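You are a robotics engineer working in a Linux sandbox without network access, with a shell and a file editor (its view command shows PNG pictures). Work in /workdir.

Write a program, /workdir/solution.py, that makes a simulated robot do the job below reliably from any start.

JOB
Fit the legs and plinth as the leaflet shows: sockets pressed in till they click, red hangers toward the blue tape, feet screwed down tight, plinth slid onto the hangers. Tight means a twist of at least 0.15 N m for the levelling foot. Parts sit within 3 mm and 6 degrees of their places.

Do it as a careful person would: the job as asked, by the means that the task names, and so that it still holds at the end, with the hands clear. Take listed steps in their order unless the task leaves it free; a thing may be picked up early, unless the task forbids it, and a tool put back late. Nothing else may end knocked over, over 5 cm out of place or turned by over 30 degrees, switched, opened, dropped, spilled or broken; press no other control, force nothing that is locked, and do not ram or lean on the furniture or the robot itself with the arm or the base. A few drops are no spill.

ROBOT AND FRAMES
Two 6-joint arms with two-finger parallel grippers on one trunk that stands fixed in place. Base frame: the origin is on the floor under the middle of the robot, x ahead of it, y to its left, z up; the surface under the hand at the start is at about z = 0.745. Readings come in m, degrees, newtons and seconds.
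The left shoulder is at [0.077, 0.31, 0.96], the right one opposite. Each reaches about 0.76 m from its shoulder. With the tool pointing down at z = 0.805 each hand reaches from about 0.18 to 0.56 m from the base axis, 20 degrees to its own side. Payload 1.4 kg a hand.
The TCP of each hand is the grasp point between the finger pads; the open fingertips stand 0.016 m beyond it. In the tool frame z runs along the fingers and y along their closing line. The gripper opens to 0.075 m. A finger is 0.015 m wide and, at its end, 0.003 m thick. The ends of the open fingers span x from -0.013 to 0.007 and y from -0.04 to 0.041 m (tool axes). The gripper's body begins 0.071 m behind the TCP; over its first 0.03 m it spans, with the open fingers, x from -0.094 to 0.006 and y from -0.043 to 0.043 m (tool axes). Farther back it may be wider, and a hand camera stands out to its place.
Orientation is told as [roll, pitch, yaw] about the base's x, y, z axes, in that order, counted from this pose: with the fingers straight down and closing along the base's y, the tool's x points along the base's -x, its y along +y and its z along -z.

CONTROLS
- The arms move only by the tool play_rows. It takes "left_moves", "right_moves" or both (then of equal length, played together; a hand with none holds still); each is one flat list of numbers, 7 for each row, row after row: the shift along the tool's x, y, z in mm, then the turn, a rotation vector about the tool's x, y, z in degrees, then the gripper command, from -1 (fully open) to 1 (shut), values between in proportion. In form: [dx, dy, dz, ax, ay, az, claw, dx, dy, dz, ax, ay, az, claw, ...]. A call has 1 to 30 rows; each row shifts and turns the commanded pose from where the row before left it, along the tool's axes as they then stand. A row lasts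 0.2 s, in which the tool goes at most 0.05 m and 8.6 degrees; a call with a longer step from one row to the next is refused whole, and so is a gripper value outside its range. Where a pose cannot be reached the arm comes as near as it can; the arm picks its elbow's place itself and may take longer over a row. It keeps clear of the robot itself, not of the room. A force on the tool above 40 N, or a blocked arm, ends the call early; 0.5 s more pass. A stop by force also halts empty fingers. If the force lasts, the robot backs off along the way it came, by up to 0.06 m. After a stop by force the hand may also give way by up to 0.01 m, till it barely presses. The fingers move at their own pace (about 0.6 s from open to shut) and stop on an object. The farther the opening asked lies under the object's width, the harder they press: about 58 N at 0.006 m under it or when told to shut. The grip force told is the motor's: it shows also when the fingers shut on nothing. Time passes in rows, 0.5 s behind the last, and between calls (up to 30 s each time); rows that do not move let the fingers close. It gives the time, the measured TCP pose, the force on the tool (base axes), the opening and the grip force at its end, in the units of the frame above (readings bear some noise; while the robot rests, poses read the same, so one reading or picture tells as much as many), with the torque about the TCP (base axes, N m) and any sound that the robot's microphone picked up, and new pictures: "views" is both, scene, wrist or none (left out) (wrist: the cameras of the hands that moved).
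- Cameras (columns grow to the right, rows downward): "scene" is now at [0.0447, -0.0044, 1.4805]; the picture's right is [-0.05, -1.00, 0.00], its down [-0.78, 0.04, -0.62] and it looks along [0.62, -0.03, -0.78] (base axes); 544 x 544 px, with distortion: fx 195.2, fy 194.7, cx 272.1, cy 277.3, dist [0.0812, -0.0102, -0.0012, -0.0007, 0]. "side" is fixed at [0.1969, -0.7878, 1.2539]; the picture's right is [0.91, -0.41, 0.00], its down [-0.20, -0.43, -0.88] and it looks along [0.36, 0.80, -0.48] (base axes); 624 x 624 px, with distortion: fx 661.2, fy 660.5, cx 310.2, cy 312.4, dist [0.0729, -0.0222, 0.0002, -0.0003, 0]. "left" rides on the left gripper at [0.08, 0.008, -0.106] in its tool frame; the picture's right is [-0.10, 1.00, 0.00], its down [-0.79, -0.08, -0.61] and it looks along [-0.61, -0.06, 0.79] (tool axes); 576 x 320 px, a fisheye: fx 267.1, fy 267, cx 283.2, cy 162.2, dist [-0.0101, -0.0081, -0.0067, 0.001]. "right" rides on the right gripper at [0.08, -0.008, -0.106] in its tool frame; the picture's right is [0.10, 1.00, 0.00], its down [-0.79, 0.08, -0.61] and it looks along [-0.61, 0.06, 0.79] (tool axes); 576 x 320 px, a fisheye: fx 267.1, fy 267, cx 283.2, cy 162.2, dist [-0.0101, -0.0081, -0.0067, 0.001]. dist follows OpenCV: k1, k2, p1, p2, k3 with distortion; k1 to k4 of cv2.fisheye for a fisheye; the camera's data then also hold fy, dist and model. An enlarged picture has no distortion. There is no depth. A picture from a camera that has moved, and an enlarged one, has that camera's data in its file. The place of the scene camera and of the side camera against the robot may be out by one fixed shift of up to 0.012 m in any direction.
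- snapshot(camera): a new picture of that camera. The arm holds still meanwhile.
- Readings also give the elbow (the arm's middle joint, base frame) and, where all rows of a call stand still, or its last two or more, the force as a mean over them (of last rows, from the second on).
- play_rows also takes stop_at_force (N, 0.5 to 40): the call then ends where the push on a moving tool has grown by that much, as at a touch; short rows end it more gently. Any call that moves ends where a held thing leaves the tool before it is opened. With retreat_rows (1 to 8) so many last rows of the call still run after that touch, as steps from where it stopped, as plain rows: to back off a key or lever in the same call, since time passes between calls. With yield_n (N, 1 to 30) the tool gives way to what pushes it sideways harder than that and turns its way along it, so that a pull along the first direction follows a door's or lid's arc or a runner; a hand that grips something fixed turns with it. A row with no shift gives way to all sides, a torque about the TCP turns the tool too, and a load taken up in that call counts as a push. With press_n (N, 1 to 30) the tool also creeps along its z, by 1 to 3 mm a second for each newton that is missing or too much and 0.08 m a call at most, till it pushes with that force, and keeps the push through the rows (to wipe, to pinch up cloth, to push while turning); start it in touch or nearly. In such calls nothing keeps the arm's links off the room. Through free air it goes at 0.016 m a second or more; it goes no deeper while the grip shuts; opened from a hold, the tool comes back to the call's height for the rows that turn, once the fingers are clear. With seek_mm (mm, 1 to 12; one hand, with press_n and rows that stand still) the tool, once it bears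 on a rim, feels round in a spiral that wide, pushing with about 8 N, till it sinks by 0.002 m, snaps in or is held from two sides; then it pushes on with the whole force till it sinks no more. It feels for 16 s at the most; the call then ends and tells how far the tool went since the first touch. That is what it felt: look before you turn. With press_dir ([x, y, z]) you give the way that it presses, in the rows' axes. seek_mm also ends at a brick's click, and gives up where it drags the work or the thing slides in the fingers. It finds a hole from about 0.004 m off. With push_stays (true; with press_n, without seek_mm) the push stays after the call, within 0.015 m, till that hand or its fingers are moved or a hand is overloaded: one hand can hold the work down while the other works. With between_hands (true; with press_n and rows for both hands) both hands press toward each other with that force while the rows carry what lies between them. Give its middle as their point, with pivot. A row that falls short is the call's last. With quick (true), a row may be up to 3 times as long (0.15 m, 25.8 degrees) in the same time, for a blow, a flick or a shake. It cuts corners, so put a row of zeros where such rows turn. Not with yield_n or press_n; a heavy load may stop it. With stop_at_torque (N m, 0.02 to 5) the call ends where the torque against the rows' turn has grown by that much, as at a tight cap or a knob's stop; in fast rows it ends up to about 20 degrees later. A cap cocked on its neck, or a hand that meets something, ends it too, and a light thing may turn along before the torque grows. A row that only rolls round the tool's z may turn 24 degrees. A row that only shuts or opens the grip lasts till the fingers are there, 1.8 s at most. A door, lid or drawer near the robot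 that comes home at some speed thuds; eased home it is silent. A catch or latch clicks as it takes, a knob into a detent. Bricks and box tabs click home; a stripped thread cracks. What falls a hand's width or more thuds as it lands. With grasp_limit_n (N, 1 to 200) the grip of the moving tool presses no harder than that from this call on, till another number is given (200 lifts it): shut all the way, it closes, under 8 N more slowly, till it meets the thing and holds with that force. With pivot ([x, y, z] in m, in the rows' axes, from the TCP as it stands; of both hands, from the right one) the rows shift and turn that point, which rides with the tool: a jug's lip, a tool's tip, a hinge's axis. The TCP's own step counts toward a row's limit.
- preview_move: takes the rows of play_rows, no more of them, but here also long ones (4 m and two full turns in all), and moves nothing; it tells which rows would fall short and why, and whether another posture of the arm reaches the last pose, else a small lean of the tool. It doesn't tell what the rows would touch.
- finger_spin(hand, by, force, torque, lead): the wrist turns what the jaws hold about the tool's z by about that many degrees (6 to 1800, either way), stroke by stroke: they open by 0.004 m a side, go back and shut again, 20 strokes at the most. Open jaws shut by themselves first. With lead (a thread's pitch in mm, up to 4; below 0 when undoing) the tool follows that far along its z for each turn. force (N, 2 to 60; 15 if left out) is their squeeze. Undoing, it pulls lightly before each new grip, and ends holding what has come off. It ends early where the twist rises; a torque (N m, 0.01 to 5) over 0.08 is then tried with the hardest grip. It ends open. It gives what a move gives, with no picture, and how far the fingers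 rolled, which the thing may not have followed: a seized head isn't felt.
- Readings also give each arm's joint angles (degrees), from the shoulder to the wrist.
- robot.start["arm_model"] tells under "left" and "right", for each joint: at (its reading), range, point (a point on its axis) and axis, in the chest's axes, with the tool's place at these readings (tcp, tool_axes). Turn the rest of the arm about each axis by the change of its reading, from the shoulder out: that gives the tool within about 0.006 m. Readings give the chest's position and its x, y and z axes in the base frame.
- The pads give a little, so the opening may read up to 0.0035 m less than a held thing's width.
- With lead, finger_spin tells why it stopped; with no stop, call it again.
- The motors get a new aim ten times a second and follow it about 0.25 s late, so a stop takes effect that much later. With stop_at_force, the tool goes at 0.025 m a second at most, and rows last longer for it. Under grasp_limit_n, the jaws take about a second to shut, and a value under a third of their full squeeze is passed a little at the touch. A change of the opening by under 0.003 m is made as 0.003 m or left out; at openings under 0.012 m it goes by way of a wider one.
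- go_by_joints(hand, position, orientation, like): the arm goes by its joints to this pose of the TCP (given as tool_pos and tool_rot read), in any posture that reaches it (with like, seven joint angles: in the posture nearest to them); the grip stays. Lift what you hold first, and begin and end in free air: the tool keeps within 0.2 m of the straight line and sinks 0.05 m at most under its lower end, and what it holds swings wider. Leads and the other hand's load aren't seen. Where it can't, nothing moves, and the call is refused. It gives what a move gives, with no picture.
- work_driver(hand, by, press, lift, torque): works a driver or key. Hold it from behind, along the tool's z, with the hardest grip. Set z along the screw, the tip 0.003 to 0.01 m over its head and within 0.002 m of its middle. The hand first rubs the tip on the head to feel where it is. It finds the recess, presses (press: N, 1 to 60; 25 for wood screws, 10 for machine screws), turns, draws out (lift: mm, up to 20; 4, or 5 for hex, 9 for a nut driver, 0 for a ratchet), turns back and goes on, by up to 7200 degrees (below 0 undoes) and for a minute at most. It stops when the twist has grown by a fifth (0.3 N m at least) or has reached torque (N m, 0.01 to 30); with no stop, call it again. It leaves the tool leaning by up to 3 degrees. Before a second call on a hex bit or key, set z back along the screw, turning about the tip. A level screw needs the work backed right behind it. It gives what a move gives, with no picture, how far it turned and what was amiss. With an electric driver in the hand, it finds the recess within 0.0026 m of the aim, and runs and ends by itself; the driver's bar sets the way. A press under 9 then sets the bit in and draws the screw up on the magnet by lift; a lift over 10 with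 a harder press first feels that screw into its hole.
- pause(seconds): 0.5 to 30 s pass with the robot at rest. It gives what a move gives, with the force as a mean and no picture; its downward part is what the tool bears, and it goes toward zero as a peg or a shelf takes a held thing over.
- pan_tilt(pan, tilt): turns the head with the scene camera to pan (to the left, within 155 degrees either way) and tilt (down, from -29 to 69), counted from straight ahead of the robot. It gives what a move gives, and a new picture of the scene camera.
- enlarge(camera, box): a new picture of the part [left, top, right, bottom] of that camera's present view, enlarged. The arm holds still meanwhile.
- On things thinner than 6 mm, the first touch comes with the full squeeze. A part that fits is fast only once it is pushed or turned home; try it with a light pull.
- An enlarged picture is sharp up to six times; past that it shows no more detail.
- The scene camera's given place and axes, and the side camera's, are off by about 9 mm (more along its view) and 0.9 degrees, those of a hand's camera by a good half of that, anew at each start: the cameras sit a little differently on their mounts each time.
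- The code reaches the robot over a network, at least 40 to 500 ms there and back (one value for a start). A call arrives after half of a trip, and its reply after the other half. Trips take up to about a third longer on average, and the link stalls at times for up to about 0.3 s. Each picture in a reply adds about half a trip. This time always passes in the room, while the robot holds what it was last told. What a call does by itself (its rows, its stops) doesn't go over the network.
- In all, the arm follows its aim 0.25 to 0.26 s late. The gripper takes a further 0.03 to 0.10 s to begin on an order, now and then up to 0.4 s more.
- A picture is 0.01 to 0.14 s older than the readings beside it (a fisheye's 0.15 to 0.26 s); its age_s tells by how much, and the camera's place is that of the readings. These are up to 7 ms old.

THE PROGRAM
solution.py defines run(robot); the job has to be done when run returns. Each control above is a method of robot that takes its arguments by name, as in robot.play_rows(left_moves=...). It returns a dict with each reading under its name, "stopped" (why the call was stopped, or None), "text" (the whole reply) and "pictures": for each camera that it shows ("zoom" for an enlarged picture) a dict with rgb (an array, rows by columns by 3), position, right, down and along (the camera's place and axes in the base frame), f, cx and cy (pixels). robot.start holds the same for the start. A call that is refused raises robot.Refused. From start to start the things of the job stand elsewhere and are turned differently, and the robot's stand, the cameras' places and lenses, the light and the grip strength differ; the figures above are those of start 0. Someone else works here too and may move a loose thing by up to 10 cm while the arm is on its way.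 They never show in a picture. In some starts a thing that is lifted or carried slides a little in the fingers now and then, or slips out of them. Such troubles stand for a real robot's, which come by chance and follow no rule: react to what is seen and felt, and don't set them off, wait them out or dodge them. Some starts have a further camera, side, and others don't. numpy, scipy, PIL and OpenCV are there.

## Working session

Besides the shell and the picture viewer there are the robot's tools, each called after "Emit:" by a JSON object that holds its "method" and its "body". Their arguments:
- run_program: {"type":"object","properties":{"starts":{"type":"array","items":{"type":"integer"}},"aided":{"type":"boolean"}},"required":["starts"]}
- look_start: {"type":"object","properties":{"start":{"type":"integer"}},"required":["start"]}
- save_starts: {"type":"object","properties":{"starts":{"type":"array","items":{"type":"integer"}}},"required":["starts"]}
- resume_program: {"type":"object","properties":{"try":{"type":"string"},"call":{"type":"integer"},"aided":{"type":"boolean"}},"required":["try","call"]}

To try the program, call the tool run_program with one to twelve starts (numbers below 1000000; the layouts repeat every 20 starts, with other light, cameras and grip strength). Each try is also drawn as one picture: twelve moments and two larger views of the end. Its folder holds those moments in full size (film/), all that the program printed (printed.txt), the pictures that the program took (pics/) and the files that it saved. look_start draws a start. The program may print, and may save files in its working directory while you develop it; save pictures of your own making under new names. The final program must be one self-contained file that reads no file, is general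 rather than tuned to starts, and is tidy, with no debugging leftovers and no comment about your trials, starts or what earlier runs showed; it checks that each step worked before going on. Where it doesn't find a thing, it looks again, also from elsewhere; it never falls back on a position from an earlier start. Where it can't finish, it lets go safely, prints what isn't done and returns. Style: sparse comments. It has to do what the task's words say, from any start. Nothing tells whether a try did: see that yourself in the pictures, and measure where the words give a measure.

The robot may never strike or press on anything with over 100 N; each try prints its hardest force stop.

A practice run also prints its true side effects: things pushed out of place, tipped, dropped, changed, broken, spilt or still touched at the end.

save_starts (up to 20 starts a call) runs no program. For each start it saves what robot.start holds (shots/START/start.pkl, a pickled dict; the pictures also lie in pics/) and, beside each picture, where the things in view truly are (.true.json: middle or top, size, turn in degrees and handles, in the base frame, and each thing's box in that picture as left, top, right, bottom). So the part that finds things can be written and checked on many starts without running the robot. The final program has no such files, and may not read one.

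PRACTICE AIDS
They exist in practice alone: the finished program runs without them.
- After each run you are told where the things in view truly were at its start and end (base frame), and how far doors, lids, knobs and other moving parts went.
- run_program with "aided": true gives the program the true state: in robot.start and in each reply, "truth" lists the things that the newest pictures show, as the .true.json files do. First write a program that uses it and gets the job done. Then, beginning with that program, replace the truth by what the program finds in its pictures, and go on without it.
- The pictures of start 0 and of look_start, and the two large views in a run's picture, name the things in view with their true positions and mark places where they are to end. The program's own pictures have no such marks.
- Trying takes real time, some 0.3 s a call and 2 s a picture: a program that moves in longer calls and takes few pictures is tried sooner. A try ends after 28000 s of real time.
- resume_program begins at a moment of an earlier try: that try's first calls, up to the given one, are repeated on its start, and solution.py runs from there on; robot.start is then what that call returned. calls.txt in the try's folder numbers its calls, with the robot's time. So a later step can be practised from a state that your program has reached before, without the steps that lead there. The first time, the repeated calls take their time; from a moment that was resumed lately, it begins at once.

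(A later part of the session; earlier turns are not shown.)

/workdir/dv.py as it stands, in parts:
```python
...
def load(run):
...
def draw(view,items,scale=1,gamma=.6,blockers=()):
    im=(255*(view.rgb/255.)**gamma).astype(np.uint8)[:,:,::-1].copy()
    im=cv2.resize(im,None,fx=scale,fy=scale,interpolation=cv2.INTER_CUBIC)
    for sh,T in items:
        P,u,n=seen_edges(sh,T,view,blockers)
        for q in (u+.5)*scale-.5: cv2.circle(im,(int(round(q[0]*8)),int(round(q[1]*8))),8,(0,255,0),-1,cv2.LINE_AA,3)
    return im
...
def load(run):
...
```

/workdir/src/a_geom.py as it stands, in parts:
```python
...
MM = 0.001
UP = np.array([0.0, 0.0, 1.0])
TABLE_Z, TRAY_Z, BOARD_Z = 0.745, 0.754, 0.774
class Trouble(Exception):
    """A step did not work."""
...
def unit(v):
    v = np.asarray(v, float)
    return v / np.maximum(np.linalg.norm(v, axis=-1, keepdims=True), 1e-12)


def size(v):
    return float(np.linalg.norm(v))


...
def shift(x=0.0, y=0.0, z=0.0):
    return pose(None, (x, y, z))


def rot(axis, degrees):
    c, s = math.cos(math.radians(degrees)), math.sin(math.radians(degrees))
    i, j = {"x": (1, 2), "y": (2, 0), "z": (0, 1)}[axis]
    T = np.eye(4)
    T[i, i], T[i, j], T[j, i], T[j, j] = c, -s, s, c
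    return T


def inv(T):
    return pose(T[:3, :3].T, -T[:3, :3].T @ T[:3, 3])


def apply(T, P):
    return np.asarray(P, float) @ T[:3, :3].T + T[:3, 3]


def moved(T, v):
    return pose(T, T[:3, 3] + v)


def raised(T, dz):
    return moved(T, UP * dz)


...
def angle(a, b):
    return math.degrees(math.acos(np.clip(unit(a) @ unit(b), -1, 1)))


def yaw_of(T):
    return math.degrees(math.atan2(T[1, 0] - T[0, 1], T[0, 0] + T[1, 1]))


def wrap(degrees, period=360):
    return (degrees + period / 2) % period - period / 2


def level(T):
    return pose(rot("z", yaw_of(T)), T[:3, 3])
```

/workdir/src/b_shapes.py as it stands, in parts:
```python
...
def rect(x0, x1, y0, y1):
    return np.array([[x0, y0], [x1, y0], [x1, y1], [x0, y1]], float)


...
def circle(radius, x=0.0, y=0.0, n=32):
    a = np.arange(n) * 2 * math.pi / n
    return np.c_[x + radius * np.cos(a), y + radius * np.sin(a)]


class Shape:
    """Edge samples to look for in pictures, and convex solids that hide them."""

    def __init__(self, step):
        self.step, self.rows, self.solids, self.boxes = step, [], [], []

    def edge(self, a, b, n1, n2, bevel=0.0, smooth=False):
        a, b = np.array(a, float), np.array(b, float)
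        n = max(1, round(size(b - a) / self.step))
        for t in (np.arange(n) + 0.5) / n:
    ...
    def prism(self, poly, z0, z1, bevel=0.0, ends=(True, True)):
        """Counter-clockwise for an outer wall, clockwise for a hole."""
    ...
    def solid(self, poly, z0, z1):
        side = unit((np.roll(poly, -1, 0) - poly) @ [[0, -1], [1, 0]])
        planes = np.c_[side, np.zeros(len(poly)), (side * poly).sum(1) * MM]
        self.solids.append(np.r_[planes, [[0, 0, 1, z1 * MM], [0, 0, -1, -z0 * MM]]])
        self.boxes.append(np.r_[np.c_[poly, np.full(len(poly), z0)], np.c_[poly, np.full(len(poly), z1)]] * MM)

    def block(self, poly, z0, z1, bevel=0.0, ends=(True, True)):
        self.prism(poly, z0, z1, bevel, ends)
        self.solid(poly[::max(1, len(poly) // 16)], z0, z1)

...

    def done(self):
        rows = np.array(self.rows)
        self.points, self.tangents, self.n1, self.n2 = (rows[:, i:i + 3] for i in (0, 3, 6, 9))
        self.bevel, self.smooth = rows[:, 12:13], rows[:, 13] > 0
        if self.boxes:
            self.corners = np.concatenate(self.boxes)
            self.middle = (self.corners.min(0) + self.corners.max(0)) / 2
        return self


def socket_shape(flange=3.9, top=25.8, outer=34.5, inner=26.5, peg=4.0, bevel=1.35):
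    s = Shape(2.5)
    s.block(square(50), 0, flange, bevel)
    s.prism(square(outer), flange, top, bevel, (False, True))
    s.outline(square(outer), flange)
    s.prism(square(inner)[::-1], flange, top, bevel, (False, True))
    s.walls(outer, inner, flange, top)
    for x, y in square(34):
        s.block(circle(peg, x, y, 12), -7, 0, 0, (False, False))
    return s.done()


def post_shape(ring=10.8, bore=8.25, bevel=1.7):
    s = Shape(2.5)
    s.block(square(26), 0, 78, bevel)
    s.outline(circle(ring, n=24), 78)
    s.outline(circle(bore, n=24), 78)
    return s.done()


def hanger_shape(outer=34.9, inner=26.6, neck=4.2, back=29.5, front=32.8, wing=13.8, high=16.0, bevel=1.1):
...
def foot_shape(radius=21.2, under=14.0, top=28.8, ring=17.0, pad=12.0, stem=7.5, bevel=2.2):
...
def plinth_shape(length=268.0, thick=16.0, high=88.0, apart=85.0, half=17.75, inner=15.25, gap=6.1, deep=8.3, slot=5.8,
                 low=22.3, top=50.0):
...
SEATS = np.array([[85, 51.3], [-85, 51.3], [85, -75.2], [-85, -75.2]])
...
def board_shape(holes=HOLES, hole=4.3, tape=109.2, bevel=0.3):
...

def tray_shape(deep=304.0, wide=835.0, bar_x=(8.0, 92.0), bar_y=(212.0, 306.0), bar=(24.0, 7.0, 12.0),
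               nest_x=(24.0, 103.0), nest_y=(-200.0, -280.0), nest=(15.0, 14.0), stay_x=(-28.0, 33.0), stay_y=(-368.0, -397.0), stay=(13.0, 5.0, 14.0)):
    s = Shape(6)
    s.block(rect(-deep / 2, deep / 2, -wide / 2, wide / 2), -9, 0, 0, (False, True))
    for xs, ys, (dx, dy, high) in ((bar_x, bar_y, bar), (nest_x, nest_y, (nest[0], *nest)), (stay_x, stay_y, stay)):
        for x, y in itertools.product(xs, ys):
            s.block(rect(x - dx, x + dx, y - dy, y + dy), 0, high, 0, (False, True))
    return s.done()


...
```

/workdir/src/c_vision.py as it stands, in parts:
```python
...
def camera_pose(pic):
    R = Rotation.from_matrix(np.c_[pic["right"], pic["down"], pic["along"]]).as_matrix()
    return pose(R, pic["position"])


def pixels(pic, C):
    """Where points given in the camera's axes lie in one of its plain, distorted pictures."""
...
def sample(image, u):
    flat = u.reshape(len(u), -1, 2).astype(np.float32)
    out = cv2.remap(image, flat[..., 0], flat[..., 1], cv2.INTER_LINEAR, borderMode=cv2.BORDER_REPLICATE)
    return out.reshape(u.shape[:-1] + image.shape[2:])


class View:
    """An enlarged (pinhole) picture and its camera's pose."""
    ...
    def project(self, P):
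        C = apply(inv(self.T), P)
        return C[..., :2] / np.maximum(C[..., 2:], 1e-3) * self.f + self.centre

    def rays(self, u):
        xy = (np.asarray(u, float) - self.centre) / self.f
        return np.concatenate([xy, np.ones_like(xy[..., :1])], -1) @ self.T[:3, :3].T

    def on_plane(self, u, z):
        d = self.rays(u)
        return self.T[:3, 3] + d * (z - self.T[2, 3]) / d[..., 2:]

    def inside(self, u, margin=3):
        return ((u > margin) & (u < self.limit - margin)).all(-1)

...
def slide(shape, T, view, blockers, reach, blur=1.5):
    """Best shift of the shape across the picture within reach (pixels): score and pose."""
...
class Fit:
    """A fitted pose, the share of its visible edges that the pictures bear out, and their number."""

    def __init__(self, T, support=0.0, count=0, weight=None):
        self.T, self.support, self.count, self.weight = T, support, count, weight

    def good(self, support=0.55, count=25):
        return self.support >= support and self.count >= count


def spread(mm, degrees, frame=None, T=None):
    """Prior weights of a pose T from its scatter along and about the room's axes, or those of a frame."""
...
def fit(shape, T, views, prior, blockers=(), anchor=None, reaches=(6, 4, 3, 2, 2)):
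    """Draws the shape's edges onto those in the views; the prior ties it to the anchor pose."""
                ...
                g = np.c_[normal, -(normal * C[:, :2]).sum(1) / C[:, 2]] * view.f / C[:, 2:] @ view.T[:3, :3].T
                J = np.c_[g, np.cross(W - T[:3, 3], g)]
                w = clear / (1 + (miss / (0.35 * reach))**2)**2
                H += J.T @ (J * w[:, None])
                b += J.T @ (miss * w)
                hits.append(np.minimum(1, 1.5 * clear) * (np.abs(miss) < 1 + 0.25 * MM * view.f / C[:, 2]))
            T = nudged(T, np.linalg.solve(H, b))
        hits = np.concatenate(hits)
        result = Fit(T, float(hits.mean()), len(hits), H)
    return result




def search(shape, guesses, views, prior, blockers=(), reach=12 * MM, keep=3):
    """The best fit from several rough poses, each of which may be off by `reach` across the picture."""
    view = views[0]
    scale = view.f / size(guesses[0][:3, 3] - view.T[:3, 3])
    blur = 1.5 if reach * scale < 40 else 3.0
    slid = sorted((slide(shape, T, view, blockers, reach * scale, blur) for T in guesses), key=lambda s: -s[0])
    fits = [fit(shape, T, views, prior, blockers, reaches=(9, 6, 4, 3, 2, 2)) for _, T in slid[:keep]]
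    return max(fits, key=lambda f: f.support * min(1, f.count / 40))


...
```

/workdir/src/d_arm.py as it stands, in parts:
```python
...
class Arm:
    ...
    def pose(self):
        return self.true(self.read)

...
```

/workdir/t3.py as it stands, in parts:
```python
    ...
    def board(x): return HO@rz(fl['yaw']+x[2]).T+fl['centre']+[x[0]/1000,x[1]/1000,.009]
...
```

```bash
cd /workdir; python3 - <<'E'
s=open('src/b_shapes.py').read()
s=s[:s.index('def tray_shape')]+'''def tray_shape():
    s = Shape(6)
    s.block(rect(-152, 152, -417, 417), -9, 0, 0, (False, True))
    for xs, ys, dx, dy, high in (((7, 92), (212, 307), 24, 7.8, 12), ((22.5, 101), (-200, -279.5), 15.7, 15.7, 13.5),
                                 ((-27.5, 32), (-368, -397), 14.5, 6, 14)):
        for x, y in itertools.product(xs, ys):
            s.block(rect(x - dx, x + dx, y - dy, y + dy), 0, high, 0, (False, True))
    return s.done()


def leaflet_shape():
    """Its origin is the middle of its lower edge, and x runs up the sheet."""
    s = Shape(8)
    s.block(rect(0, 300, -210, 210), -4, 0, 0, (False, True))
    return s.done()
'''
s=s.replace('''        s.block(circle(peg, x, y, 12), -7, 0, 0, (False, False))
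''','''        s.prism(circle(peg, x, y, 12), -7, 0, 0, (False, False))
        s.solid(circle(peg - 0.5, x, y, 6), -10, 0)
''')
s=s.replace('''    def done(self):''','''    def add(self, other, T):
        rows = np.array(other.rows)
        for i in (0, 3, 6, 9):
            rows[:, i:i + 3] = rows[:, i:i + 3] @ T[:3, :3].T + (T[:3, 3] if i == 0 else 0)
        self.rows += list(rows)
        for planes, corners in zip(other.solids, other.boxes):
            normals = planes[:, :3] @ T[:3, :3].T
            self.solids.append(np.c_[normals, planes[:, 3] + normals @ T[:3, 3]])
            self.boxes.append(apply(T, corners))

    def done(self):''')
open('src/b_shapes.py','w').write(s)
s=open('src/c_vision.py').read()
s=s.replace('''        self.T, self.support, self.count, self.weight = T, support, count, weight
''','''        self.T, self.support, self.count = T, support, count
        self.merit = count * (support - 0.5)
''').replace("count=0, weight=None):","count=0):").replace("len(hits), H)","len(hits))").replace("    return result\n\n\n\n\n","    return result\n\n\n")
s=s.replace("key=lambda f: f.support * min(1, f.count / 40))","key=lambda f: f.merit)")
open('src/c_vision.py','w').write(s)
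E
cat > src/e_kinds.py <<'E'


# ---------------------------------------------------------------- the kinds of things

def about(T, point):
    """The turn T made about a point (mm) instead of the origin."""
    p = np.array(point) * MM
    return pose(None, p) @ T @ pose(None, -p)


class Kind:
    """bulk: boxes x0, x1, y0, y1, z0, z1, rounded upright edges (mm). rests: how it can lie, the usual way first.
    same: turns that leave it as it is. twins: turns that leave its outline much the same."""

    def __init__(self, name, shape, bulk, number=1, colour=None, rests=(), same=(np.eye(4),), twins=()):
        self.name, self.shape, self.number, self.colour = name, shape, number, colour
        self.rests, self.same, self.twins = rests, np.array(same), twins
        bulk = np.array(bulk, float) * MM
        self.boxes = [(np.mean(b[:6].reshape(3, 2), 1), np.diff(b[:6].reshape(3, 2))[:, 0] / 2 - [b[6], b[6], 0], b[6])
                      for b in bulk]

    def lying(self, rest, step):
        """All the different ways of lying as `rest` does, at yaw steps of about `step` degrees."""
        upright = abs(rest[2, 2]) > 0.99
        period = 360 / len(self.same) if upright and self.same[-1][2, 2] > 0 else 360
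        return [rot("z", yaw) @ rest for yaw in np.arange(0, period, step)]


def spun(n):
    return [rot("z", 360 * i / n) for i in range(n)]


SOCKET = Kind("socket", socket_shape(), [(-25, 25, -25, 25, -10, 3.9, 0), (-17.25, 17.25, -17.25, 17.25, 0, 25.8, 0)], 4, "grey",
              [np.eye(4), rot("y", 109.5), rot("y", 180)], spun(4))
POST = Kind("post", post_shape(), [(-13, 13, -13, 13, 0, 78, 0)], 4, "grey",
            [np.eye(4), rot("y", 90), rot("y", 180)], spun(4), [about(rot("y", 180), (0, 0, 39))])
HANGER = Kind("hanger", hanger_shape(), [(-17.45, 17.45, -17.45, 17.45, 0, 16, 0), (-13.8, 13.8, 17, 32.8, 0, 16, 0)], 2, "red",
              [np.eye(4), rot("y", 90), rot("x", 90), rot("x", -90)], [np.eye(4), about(rot("y", 180), (0, 0, 8))])
FOOT = Kind("foot", foot_shape(), [(-21.2, 21.2, -21.2, 21.2, 14, 28.8, 21.2), (-7.5, 7.5, -7.5, 7.5, 0, 14, 7.5)], 4, "grey",
            [np.eye(4), rot("y", 45), rot("y", 90), rot("y", 180)], spun(24))
PLINTH = Kind("plinth", plinth_shape(), [(-134, 134, 0, 16, 0, 88, 0), (67, 103, -8.3, 0, 22, 50, 0), (-103, -67, -8.3, 0, 22, 50, 0)],
              1, "green", [np.eye(4), rot("x", 90), rot("x", -90)], twins=[about(rot("z", 180), (0, 8, 0))])
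PARTS = (SOCKET, POST, HANGER, FOOT, PLINTH)
BOARD = Kind("floor", board_shape(), [(-134, 134, -120, 120, -20, 0, 0)])
TRAY = tray_shape()
TRAY = Kind("tray", TRAY, [(*np.c_[c.min(0), c.max(0)].ravel() / MM, 0) for c in TRAY.boxes])
LEAFLET = Kind("leaflet", leaflet_shape(), [(0, 300, -210, 210, -5, 0, 0)])


class Thing:
    def __init__(self, kind, T):
        self.kind, self.T, self.place = kind, T, None

    @property
    def middle(self):
        return apply(self.T, self.kind.shape.middle)

    def blocker(self, grow=0.5 * MM):
        return self.kind.shape.solids, self.T, grow


class Place:
    """Where a part belongs, in the floor's axes, and what has to be there before it."""

    def __init__(self, kind, seat, z, base=None):
        self.kind, self.T, self.base, self.thing = kind, shift(*np.r_[seat, z] * MM), base, None


def places():
    sockets = [Place(SOCKET, seat, 0) for seat in SEATS]
    posts = [Place(POST, seat, 3.9, socket) for seat, socket in zip(SEATS, sockets)]
    hangers = [Place(HANGER, seat, 25.8, post) for seat, post in zip(SEATS[:2], posts)]
    feet = [Place(FOOT, seat, 67.9, post) for seat, post in zip(SEATS, posts)]
    return sockets + posts + hangers + feet + [Place(PLINTH, (0, 85.35), 0)]
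E
cat > src/f_scene.py <<'E'


# ---------------------------------------------------------------- what is where on the bench

BENCH = (0.14, 0.9, -0.68, 0.68)


def mosaic(plain, tiles):
    """The scene camera's enlarged pictures joined into one that looks straight down, 1 mm to a pixel."""
    x0, x1, y0, y1 = BENCH
    eye = plain["position"]
    xs, ys = np.arange(x1, x0, -MM, dtype=np.float32), np.arange(y1, y0, -MM, dtype=np.float32)
    P = np.stack(np.broadcast_arrays(xs[:, None], ys, np.float32(TRAY_Z)), -1)
    total, weights = np.zeros(P.shape, np.float32), np.full(P.shape[:2] + (1,), 1e-6, np.float32)
    coarse = P[::12, ::12].reshape(-1, 3)
    tint = sample(np.float32(plain["rgb"]), pixels(plain, apply(inv(camera_pose(plain)), coarse))[None])[0]
    for tile in tiles:
        view = View(tile, camera_pose(tile))
        u = view.project(coarse)
        shared = view.inside(u)
        if shared.sum() < 10:
            continue
        gain = np.median((tint[shared] + 5) / (sample(cv2.blur(view.rgb, (5, 5)), u[shared][None])[0] + 5), axis=0)
        u = view.project(P)
        weight = np.clip(np.minimum(u, view.limit - u).min(-1, keepdims=True) / 30, 0, 1).astype(np.float32)**2
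        total += sample(view.rgb, u) * gain * weight
        weights += weight
    pic = {"rgb": total / weights, "f": (eye[2] - TRAY_Z) / MM, "cx": (y1 - eye[1]) / MM, "cy": (x1 - eye[0]) / MM}
    return View(pic, pose(np.array([[0, -1, 0], [-1, 0, 0], [0, 0, -1]]), eye))


def silhouette(shape, T, view):
    """The rows and columns of the pixels that a shape covers."""
    outlines = [np.round(view.project(apply(T, corners))).astype(np.int32) for corners in shape.boxes]
    low = np.min([o.min(0) for o in outlines], 0)
    patch = np.zeros(np.max([o.max(0) for o in outlines], 0)[::-1] - low[::-1] + 1, np.uint8)
    for o in outlines:
        cv2.fillConvexPoly(patch, cv2.convexHull(o - low), 1)
    rows, columns = np.nonzero(patch)
    return np.clip(rows + low[1], 0, view.limit[1]), np.clip(columns + low[0], 0, view.limit[0])


def blobs(mask, least):
    """The pixels (column, row) of each connected patch, the largest first."""
    _, labels, stats, _ = cv2.connectedComponentsWithStats(mask.astype(np.uint8))
    order = [i for i in np.argsort(-stats[:, cv2.CC_STAT_AREA]) if i and stats[i, cv2.CC_STAT_AREA] >= least]
    return [np.argwhere(labels == i)[:, ::-1] for i in order[:6]]


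def heading(P):
    x, y = np.linalg.svd(P[:, :2] - P[:, :2].mean(0), full_matrices=False)[2][0]
    return math.degrees(math.atan2(y, x))


def best_twin(kind, found, views, prior, blockers):
    twins = [fit(kind.shape, found.T @ twin, views, prior, blockers, reaches=(3, 2, 2)) for twin in kind.twins]
    return max([found] + [f for f in twins if f.merit > found.merit + 2], key=lambda f: f.merit)


class Scene:
    def __init__(self, robot):
        self.robot, self.fix, self.places = robot, np.eye(4), places()
        self.board = self.tray = self.leaflet = None
        self.loose = []

    @property
    def fitted(self):
        return [place.thing for place in self.places if place.thing]

    @property
    def things(self):
        return self.loose + self.fitted + [t for t in (self.board, self.tray, self.leaflet) if t]

    def move_board(self, T):
        self.board.T = moved(level(T), UP * (BOARD_Z - T[2, 3]))
        for thing in self.fitted:
            thing.T = self.board.T @ thing.place.T

    def assembly(self):
        """The floor with all that is fitted to it, as one shape."""
        whole = Shape(0)
        whole.add(BOARD.shape, np.eye(4))
        for thing in self.fitted:
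            whole.add(thing.kind.shape, thing.place.T)
        return whole.done()

    def ground(self, P):
        z = np.full(len(P), TABLE_Z)
        for thing, half, top in ((self.tray, (0.151, 0.416), TRAY_Z), (self.board, (0.129, 0.115), BOARD_Z)):
            if thing:
                z[(np.abs(apply(inv(thing.T), P)[:, :2]) < half).all(1)] = top
        return z

    def grounded(self, shape, T, way=-UP):
        """T moved along `way` till the shape touches what lies under it."""
        for _ in range(2):
            P = apply(T, shape.corners)
            T = moved(T, way * (P[:, 2] - self.ground(P)).min() / -way[2])
        return T

    def overview(self):
        plain = self.robot.snapshot(camera="scene")["pictures"]["scene"]
        area = BENCH if self.tray is None else (self.tray.T[0, 3] - 0.24, min(BENCH[1], self.tray.T[0, 3] + 0.33),
                                                self.tray.T[1, 3] - 0.6, self.tray.T[1, 3] + 0.6)
        u = pixels(plain, apply(inv(camera_pose(plain)), list(itertools.product(area[:2], area[2:], (TABLE_Z, 0.84)))))
        low, span, side = u.min(0), np.ptp(u, axis=0), 0.56 * plain["f"]
        counts = np.ceil(span / (0.92 * side)).astype(int)
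        tiles = []
        for index in np.ndindex(*counts):
            middle = np.clip(low + span * (np.array(index) + 0.5) / counts, side / 2, np.array(plain["rgb"].shape[1::-1]) - side / 2)
            box = [int(b) for b in (*(middle - side / 2), *(middle + side / 2))]
            tiles.append(self.robot.enlarge(camera="scene", box=box)["pictures"]["zoom"])
        return mosaic(plain, tiles)

    def survey(self):
        """Finds everything anew. The arms have to be out of the way."""
        self.view = view = self.overview()
        given, view.T = view.T, self.fix @ view.T
        self.find_board(view)
        if self.tray is None:
            self.find_tray(view)
            self.fix = view.T @ inv(given)
            self.find_board(view)
        white = np.median(view.rgb[silhouette(BOARD.shape, self.board.T, view)], axis=0)
        r, g, b = np.moveaxis(cv2.GaussianBlur(view.rgb, (0, 0), 1.0) / white + 0.04, 2, 0)
        value = np.maximum(np.maximum(r, g), b)
        pale = np.minimum(np.minimum(r, g), b) > 0.76 * value
        self.masks = {"grey": pale & (value < 0.78) & (g < 1.12 * r), "red": r > 1.9 * g, "green": (g > 1.06 * r) & (g > 1.03 * b)}
        if self.leaflet is None:
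            self.find_leaflet(view, pale & (value > 0.6))
        self.find_parts(view)

    def find_board(self, view):
        r, g, b = np.moveaxis(view.rgb + 10, 2, 0)
        guesses = [self.board.T] if self.board else []
        for tape in blobs((b > 1.4 * r) & (b > 1.15 * g), 700)[:2]:
            P = view.on_plane(tape, BOARD_Z)
            guesses += [pose(rot("z", heading(P) + back), P.mean(0)) @ shift(y=-0.1146) for back in (0, 180)]
        found = Fit(None)
        if guesses:
            found = search(self.assembly(), guesses, [view], spread([20, 20, 8], [0.3, 0.3, 3]), (), 0.04, 4)
        if not found.good(0.55):
            raise Trouble("the floor is not to be seen")
        self.board = self.board or Thing(BOARD, found.T)
        self.move_board(moved(found.T, (view.T[:3, 3] - found.T[:3, 3]) * (BOARD_Z - found.T[2, 3]) / (view.T[2, 3] - found.T[2, 3])))
        self.board_fit = found

    def find_tray(self, view):
        """The tray is large and level, so it also shows how the scene camera truly stands."""
        view.T = raised(view.T, BOARD_Z - self.board_fit.T[2, 3])
        guesses = [pose(rot("z", yaw), [*self.board.T[:2, 3], TRAY_Z]) for yaw in np.arange(-8, 8.1, 0.8)]
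        blockers = [self.board.blocker(8 * MM)]
        found = search(TRAY.shape, guesses, [view], spread(20, 1.5), blockers, 0.13, 5)
        found = fit(TRAY.shape, found.T, [view], spread(20, 1.5), blockers)
        if not found.good(0.4):
            raise Trouble("the tray is not to be seen")
        self.tray = Thing(TRAY, pose(level(found.T), [*found.T[:2, 3], TRAY_Z]))
        view.T = self.tray.T @ inv(found.T) @ view.T
        self.tray_fit = found

    def find_leaflet(self, view, white):
        white[silhouette(BOARD.shape, self.board.T, view)] = False
        sheet = np.zeros(white.shape, np.uint8)
        for blob in blobs(cv2.morphologyEx(np.uint8(white), cv2.MORPH_OPEN, np.ones((4, 4))), 1500):
            if apply(inv(self.tray.T), view.on_plane(blob.mean(0), TRAY_Z))[0] > 0.16:
                sheet[blob[:, 1], blob[:, 0]] = 1
        cv2.fillConvexPoly(sheet, cv2.convexHull(np.argwhere(sheet)[:, ::-1].astype(np.int32).reshape(-1, 1, 2)), 1)
        pic = {"rgb": np.repeat(sheet[..., None] * 200, 3, 2), "f": view.f, "cx": view.centre[0], "cy": view.centre[1]}
        guesses = [self.tray.T @ shift(0.2, 0, TABLE_Z - TRAY_Z) @ rot("z", yaw) @ rot("y", -60) for yaw in range(-10, 11)]
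        found = search(LEAFLET.shape, guesses, [View(pic, view.T)], spread([20, 20, 0.5], [0.1, 0.3, 3]), (), 0.09)
        self.leaflet = Thing(LEAFLET, found.T)
        self.leaflet_fit = found

    def examine(self, kind, T, view, blockers):
        """Fits a part near T that lies on the bench."""
        prior = spread([10, 10, 1], 6)
        for reaches in ((6, 4, 3), (3, 2, 2)):
            way = unit(apply(T, kind.shape.middle) - view.T[:3, 3])
            found = fit(kind.shape, self.grounded(kind.shape, T, way), [view], prior, blockers, reaches=reaches)
            T = found.T
        return best_twin(kind, found, [view], prior, blockers)

    def sightings(self, kind, view, free, rests, blockers):
        """Fits of a part, lying in one of the given ways, wherever its colour shows."""
        mask = self.masks[kind.colour] & free
        if kind is PLINTH:
            groups = [(blob.mean(0), [rot("z", heading(view.on_plane(blob, TRAY_Z)) + d) @ rest
                                      for d in np.arange(-12, 13, 1.5) for rest in rests]) for blob in blobs(mask, 1500)]
        else:
            turns = [T for rest in rests for T in kind.lying(rest, 15)]
            dense = cv2.blur(np.float32(mask), (18, 18))[::20, ::20] > (0.25 if kind is HANGER else 0.5)
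            groups = [(cell[::-1] * 20, turns) for cell in np.argwhere(dense)]
        slid = []
        for u, turns in groups:
            way, tries = unit(view.rays(u)), []
            for T in turns:
                T = self.grounded(kind.shape, moved(T, view.on_plane(u, 0.78) - apply(T, kind.shape.middle)), way)
                tries.append(slide(kind.shape, T, view, (), 30 if kind is PLINTH else 14))
            slid += sorted(tries, key=lambda s: -s[0])[:2]
        slid.sort(key=lambda s: -s[0])
        return [self.examine(kind, T, view, blockers) for _, T in slid[:24]]

    def find_parts(self, view):
        rows, columns = np.indices(view.rgb.shape[:2], np.float32)
        x, y, _ = np.moveaxis(apply(inv(self.tray.T), view.on_plane(np.stack([columns, rows], -1), TRAY_Z)), 2, 0)
        free = (x > -0.205) & (np.abs(y) < 0.62)
        for thing in self.fitted:
            free[silhouette(thing.kind.shape, thing.T, view)] = False
        before, self.loose = self.loose, []
        for stage, least in (("as before", 0.75), ("as usual", 0.75), ("any way", 0.5)):
            blockers = [thing.blocker() for thing in self.things if thing.kind is not TRAY and stage == "any way"]
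            found = []
            for kind in (k for k in PARTS if self.missing(k)):
                if stage == "as before":
                    fits = [self.examine(kind, thing.T, view, blockers) for thing in before if thing.kind is kind]
                else:
                    fits = self.sightings(kind, view, free, kind.rests[:1 if stage == "as usual" else None], blockers)
                found += [(kind, f, silhouette(kind.shape, f.T, view)) for f in fits if f.good(least)]
            for kind, f, covered in sorted(found, key=lambda c: -c[1].support):
                share = (self.masks[kind.colour][covered] & free[covered]).mean()
                if self.missing(kind) and share > (0.45 if kind is HANGER else 0.55):
                    self.loose.append(Thing(kind, f.T))
                    self.loose[-1].info = (stage, f.support, share)
                    free[covered] = False
        self.free = free

    def missing(self, kind):
        return kind.number - sum(thing.kind is kind for thing in self.things)
E
cat > t20.py <<'E'
from dv import *
NAME={'socket':(SOCKET,(0,0,8)),'post':(POST,(0,0,39)),'hanger':(HANGER,(0,7.5,8)),'levelling':(FOOT,(0,0,14.5)),'short':(PLINTH,(0,4,44))}
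def run_of(n): return os.path.basename(glob.glob(f'runs/00[67]_start{n+20}')[0])
def scene_of(n):
    r=load(run_of(n));s=Scene(None);v=mosaic(r[0]['pictures']['scene'],[x['pictures']['zoom'] for x in r[1:] if x.get('tag')=='tile'])
    s.overview=lambda:v;s.survey();return s,r[0]['truth']
def picture(s):
    im=draw(s.view,[(t.kind.shape,t.T) for t in s.things],1,.7)
    m=np.dstack([s.masks['grey'],s.masks['green'],s.masks['red']]).astype(np.uint8)*255;m[~s.free]//=2
    return im,m
if __name__=='__main__':
    ims=[]
    for n in map(int,sys.argv[1:]):
        t0=time.time();s,tr=scene_of(n);b=[t for t in tr if 'floor' in t['name']][0];d=s.board.T[:3,3]-b['centre'];d[2]=0
        out=[];errs=[]
        for t in tr:
            for k,(kind,c) in NAME.items():
                if k in t['name'] and not(k=='socket' and 'post' in t['name']):
                    c=[(size(apply(x.T,np.array(c)*MM)-d-t['centre'])/MM,x) for x in s.loose if x.kind is kind];e,x=min(c,key=lambda a:a[0]) if c else(999,None)
                    tilt=angle(x.T[:3,2],UP) if x else 0
                    if kind is HANGER: tilt=min(tilt,180-tilt)
                    errs.append(e)
                    if e>7 or abs(tilt-t['tilt'])>7 or x.info[0]=='any way' or (kind is PLINTH and abs(wrap(yaw_of(x.T)-t['yaw']))>5): out.append(f"{kind.name} e{e:.0f} tilt {tilt:.0f}/{t['tilt']} {np.round(x.info[1:],2) if x else ''}")
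        print(n,f'{time.time()-t0:.0f}s board {s.board_fit.support:.2f} tray {s.tray_fit.support:.2f} leaf {s.leaflet_fit.support:.2f} med {np.median(errs):.1f}',*out,sep=' | ',flush=True)
        ims+=picture(s);s.view=s.masks=s.free=s.overview=None;s.robot=None;pickle.dump(([(t.kind.name,t.T) for t in s.things]),open(f'shots/scene{n}.pkl','wb'))
        cv2.imwrite(f'/tmp/s{n}.jpg',ims[-2]);cv2.imwrite(f'/tmp/m{n}.jpg',ims[-1])
    sheet(ims[:4],'/tmp/a.png',2,900)
E
python3 t20.py 4 11
```

```text
4 | 7s board 1.00 tray 0.70 leaf 0.94 med 6.2 | post e8 tilt 1/0 [0.93 0.77] | post e7 tilt 1/0 [0.91 0.75] | plinth e12 tilt 3/0 [0.8  0.74] | foot e10 tilt 3/1 [0.98 0.7 ] | foot e8 tilt 3/0 [0.98 0.74]
11 | 12s board 1.00 tray 0.73 leaf 0.95 med 3.3 | post e341 tilt 1/89 [0.96 0.77] | post e298 tilt 4/36 [0.68 0.66]
```

View /tmp/a.png

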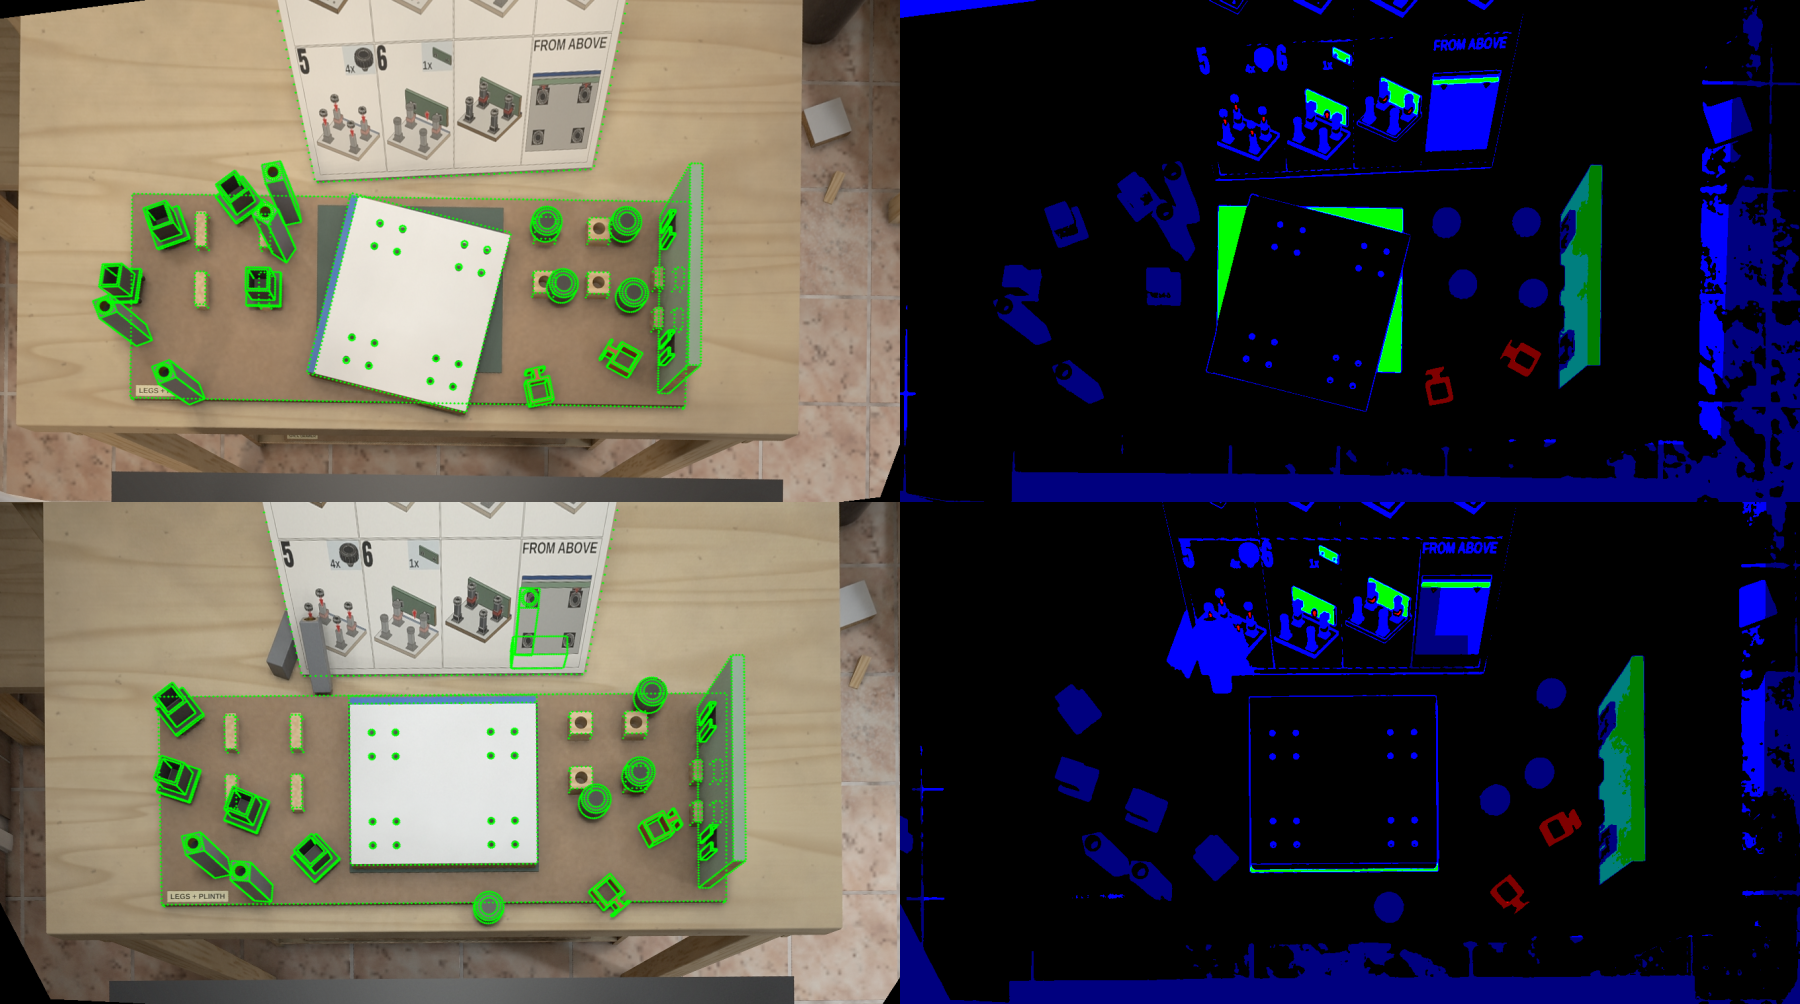

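```bash
cd /workdir; python3 - <<'E'
s=open('src/f_scene.py').read()
s=s.replace('pale & (value < 0.78) & (g < 1.12 * r)','pale & (value < 0.62) & (g < 1.12 * r)')
old=s[s.index("        before, self.loose = self.loose, []"):s.index("        self.free = free")]
new='''        before, self.loose = self.loose, []
        for stage, least in (("as before", 0.75), ("as usual", 0.75), ("lying", 0.75), ("any way", 0.55)):
            late = stage in ("lying", "any way")
            blockers = [thing.blocker() for thing in (self.loose + self.fitted if late else []) + [self.leaflet]]
            found = []
            for kind in (k for k in PARTS if self.missing(k)):
                if stage == "as before":
                    fits = [self.examine(kind, thing.T, view, blockers) for thing in before if thing.kind is kind]
                else:
                    rests = {"as usual": kind.rests[:1], "lying": kind.rests, "any way": kind.rests + LEANING}[stage]
                    fits = self.sightings(kind, view, free, rests, blockers)
                found += [(kind, f) for f in fits if f.good(least)]
            for kind, f in sorted(found, key=lambda c: -c[1].merit * c[1].support**4):
                covered = silhouette(kind.shape, f.T, view)
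                share = (self.masks[kind.colour][covered] & free[covered]).mean()
                if self.missing(kind) and share > (0.45 if late or kind is HANGER else 0.55):
                    self.loose.append(Thing(kind, f.T))
                    self.loose[-1].info = (stage, f.support, share)
                    free[covered] = False
'''
s=s.replace(old,new).replace("tries.append(slide(kind.shape, T, view, (), 30","tries.append(slide(kind.shape, T, view, blockers[-1:], 30")
s=s.replace("BENCH = (0.14, 0.9, -0.68, 0.68)\n","BENCH = (0.14, 0.9, -0.68, 0.68)\nLEANING = [rot(\"y\", tilt) for tilt in (18, 36, 56, 74, 125, 150)]\n")
s=s.replace('''        slid = []
        for u, turns in groups:
''','''        slid = []
        for u, turns in groups[:150]:
''').replace("mask = self.masks[kind.colour] & free\n","mask = cv2.morphologyEx(np.uint8(self.masks[kind.colour] & free), cv2.MORPH_OPEN, np.ones((3, 3) if kind is HANGER else (11, 11)))\n")
s=s.replace("free = (x > -0.205) & (np.abs(y) < 0.62)","free = (x > -0.215) & (np.abs(y) < 0.58)")
open('src/f_scene.py','w').write(s)
s=open('t20.py').read()
s=s.replace("d=s.board.T[:3,3]-b['centre'];d[2]=0","""d=s.board.T[:3,3]-b['centre'];d[2]=0
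        pl=[x for x in s.loose if x.kind is PLINTH];tp=[t for t in tr if 'short' in t['name']][0]
        yw=math.degrees((apply(pl[0].T,[0,.004,.044])-d-tp['centre'])[0]/.38) if pl else 0
        W=pose(None,b['centre'])@rot('z',-yw)@pose(None,-d-b['centre'])""").replace("apply(x.T,np.array(c)*MM)-d-t","apply(W@x.T,np.array(c)*MM)-t").replace("x.info[0]=='any way'","x.info[0]!='as usual'").replace("{np.round(x.info[1:],2) if x else ''}","{(x.info[0],np.round(x.info[1:],2)) if x else ''}")
open('t20.py','w').write(s)
E
(python3 t20.py 0 1 2 3 4 5 6 7 8 9 > /tmp/o1 2>&1 &  python3 t20.py 10 11 12 13 14 15 16 17 18 19 > /tmp/o2 2>&1; wait); cat /tmp/o1 /tmp/o2 | sed 's/array//g' | cut -c1-330
```

```text
0 | 15s board 1.00 tray 0.72 leaf 1.00 med 2.3 | post e2 tilt 1/0 ('lying', ([0.95, 0.52])) | socket e3 tilt 15/15 ('any way', ([0.89, 0.87]))
1 | 7s board 1.00 tray 0.81 leaf 1.00 med 2.3 | post e5 tilt 91/90 ('lying', ([0.98, 0.88]))
2 | 6s board 1.00 tray 0.73 leaf 1.00 med 2.0 | post e1 tilt 1/0 ('lying', ([0.95, 0.47]))
3 | 25s board 1.00 tray 0.69 leaf 0.97 med 2.7 | post e4 tilt 179/0 ('as usual', ([0.93, 0.72])) | post e2 tilt 1/0 ('lying', ([0.91, 0.53])) | hanger e3 tilt 7/15 ('as usual', ([0.76, 0.61])) | socket e11 tilt 15/12 ('any way', ([0.74, 0.77]))
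4 | 6s board 1.00 tray 0.70 leaf 0.94 med 3.6 | plinth e8 tilt 3/0 ('as usual', ([0.8 , 0.74]))
5 | 15s board 0.99 tray 0.76 leaf 0.84 med 2.1 | post e1 tilt 179/0 ('as usual', ([0.99, 0.75])) | post e5 tilt 59/56 ('any way', ([0.94, 0.9 ])) | socket e6 tilt 172/15 ('lying', ([0.79, 0.8 ])) | foot e2 tilt 44/45 ('lying', ([0.97, 0.83]))
6 | 14s board 0.99 tray 0.78 leaf 0.76 med 2.2 | post e1 tilt 175/0 ('as usual', ([0.95, 0.8 ])) | plinth e4 tilt 2/0 ('lying', ([0.87, 0.54])) | socket e9 tilt 3/15 ('any way', ([0.73, 0.75])) | socket e94 tilt 2/0 ('as usual', ([0.85, 0.83]))
7 | 11s board 1.00 tray 0.78 leaf 0.50 med 4.8 | post e7 tilt 90/90 ('lying', ([0.97, 0.81])) | hanger e186 tilt 1/0 ('as usual', ([0.96, 0.77])) | plinth e9 tilt 1/0 ('as usual', ([0.98, 0.93])) | socket e4 tilt 6/15 ('as usual', ([0.8 , 0.84])) | foot e3 tilt 95/94 ('lying', ([0.83, 0.81]))
8 | 15s board 1.00 tray 0.73 leaf 0.50 med 2.3 | post e4 tilt 0/0 ('lying', ([0.94, 0.52])) | socket e12 tilt 172/15 ('lying', ([0.78, 0.68])) | socket e2 tilt 15/15 ('any way', ([0.93, 0.89])) | socket e17 tilt 17/15 ('any way', ([0.75, 0.65])) | foot e5 tilt 47/45 ('lying', ([0.83, 0.77]))
9 | 16s board 1.00 tray 0.73 leaf 1.00 med 2.6 | post e3 tilt 90/90 ('lying', ([0.99, 0.83])) | hanger e4 tilt 10/0 ('as usual', ([0.91, 0.67])) | socket e5 tilt 6/15 ('as usual', ([0.81, 0.83])) | socket e7 tilt 18/15 ('any way', ([0.84, 0.76]))
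10 | 6s board 1.00 tray 0.76 leaf 1.00 med 3.0 | hanger e16 tilt 8/0 ('as usual', ([0.76, 0.61]))
11 | 11s board 1.00 tray 0.73 leaf 0.95 med 2.6 | post e6 tilt 88/89 ('lying', ([0.97, 0.7 ])) | post e8 tilt 53/36 ('any way', ([0.63, 0.92]))
Traceback (most recent call last):
  File "/workdir/t20.py", line 14, in <module>
    t0=time.time();s,tr=scene_of(n);b=[t for t in tr if 'floor' in t['name']][0];d=s.board.T[:3,3]-b['centre'];d[2]=0
                        ~~~~~~~~^^^
  File "/workdir/t20.py", line 6, in scene_of
    s.overview=lambda:v;s.survey();return s,r[0]['truth']
                        ~~~~~~~~^^
  File "/workdir/src/f_scene.py", line 120, in survey
    self.find_board(view)
    ~~~~~~~~~~~~~~~^^^^^^
  File "/workdir/src/f_scene.py", line 144, in find_board
    raise Trouble("the floor is not to be seen")
dv.Trouble: the floor is not to be seen
```

```bash
cd /workdir; python3 - <<'E'
from dv import *
import t20
r=load(t20.run_of(12));v=mosaic(r[0]['pictures']['scene'],[x['pictures']['zoom'] for x in r[1:] if x.get('tag')=='tile'])
rd=lambda f:cv2.imread(f)[60:760,80:1280]
sheet([rd('/tmp/s6.jpg'),rd('/tmp/m6.jpg'),rd('/tmp/s7.jpg'),rd('/tmp/m7.jpg'),rd('/tmp/s8.jpg'),v.rgb[60:760,80:1280,::-1].astype(np.uint8)],'/tmp/a.png',2,900)
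E
```

```text
(no output)
```

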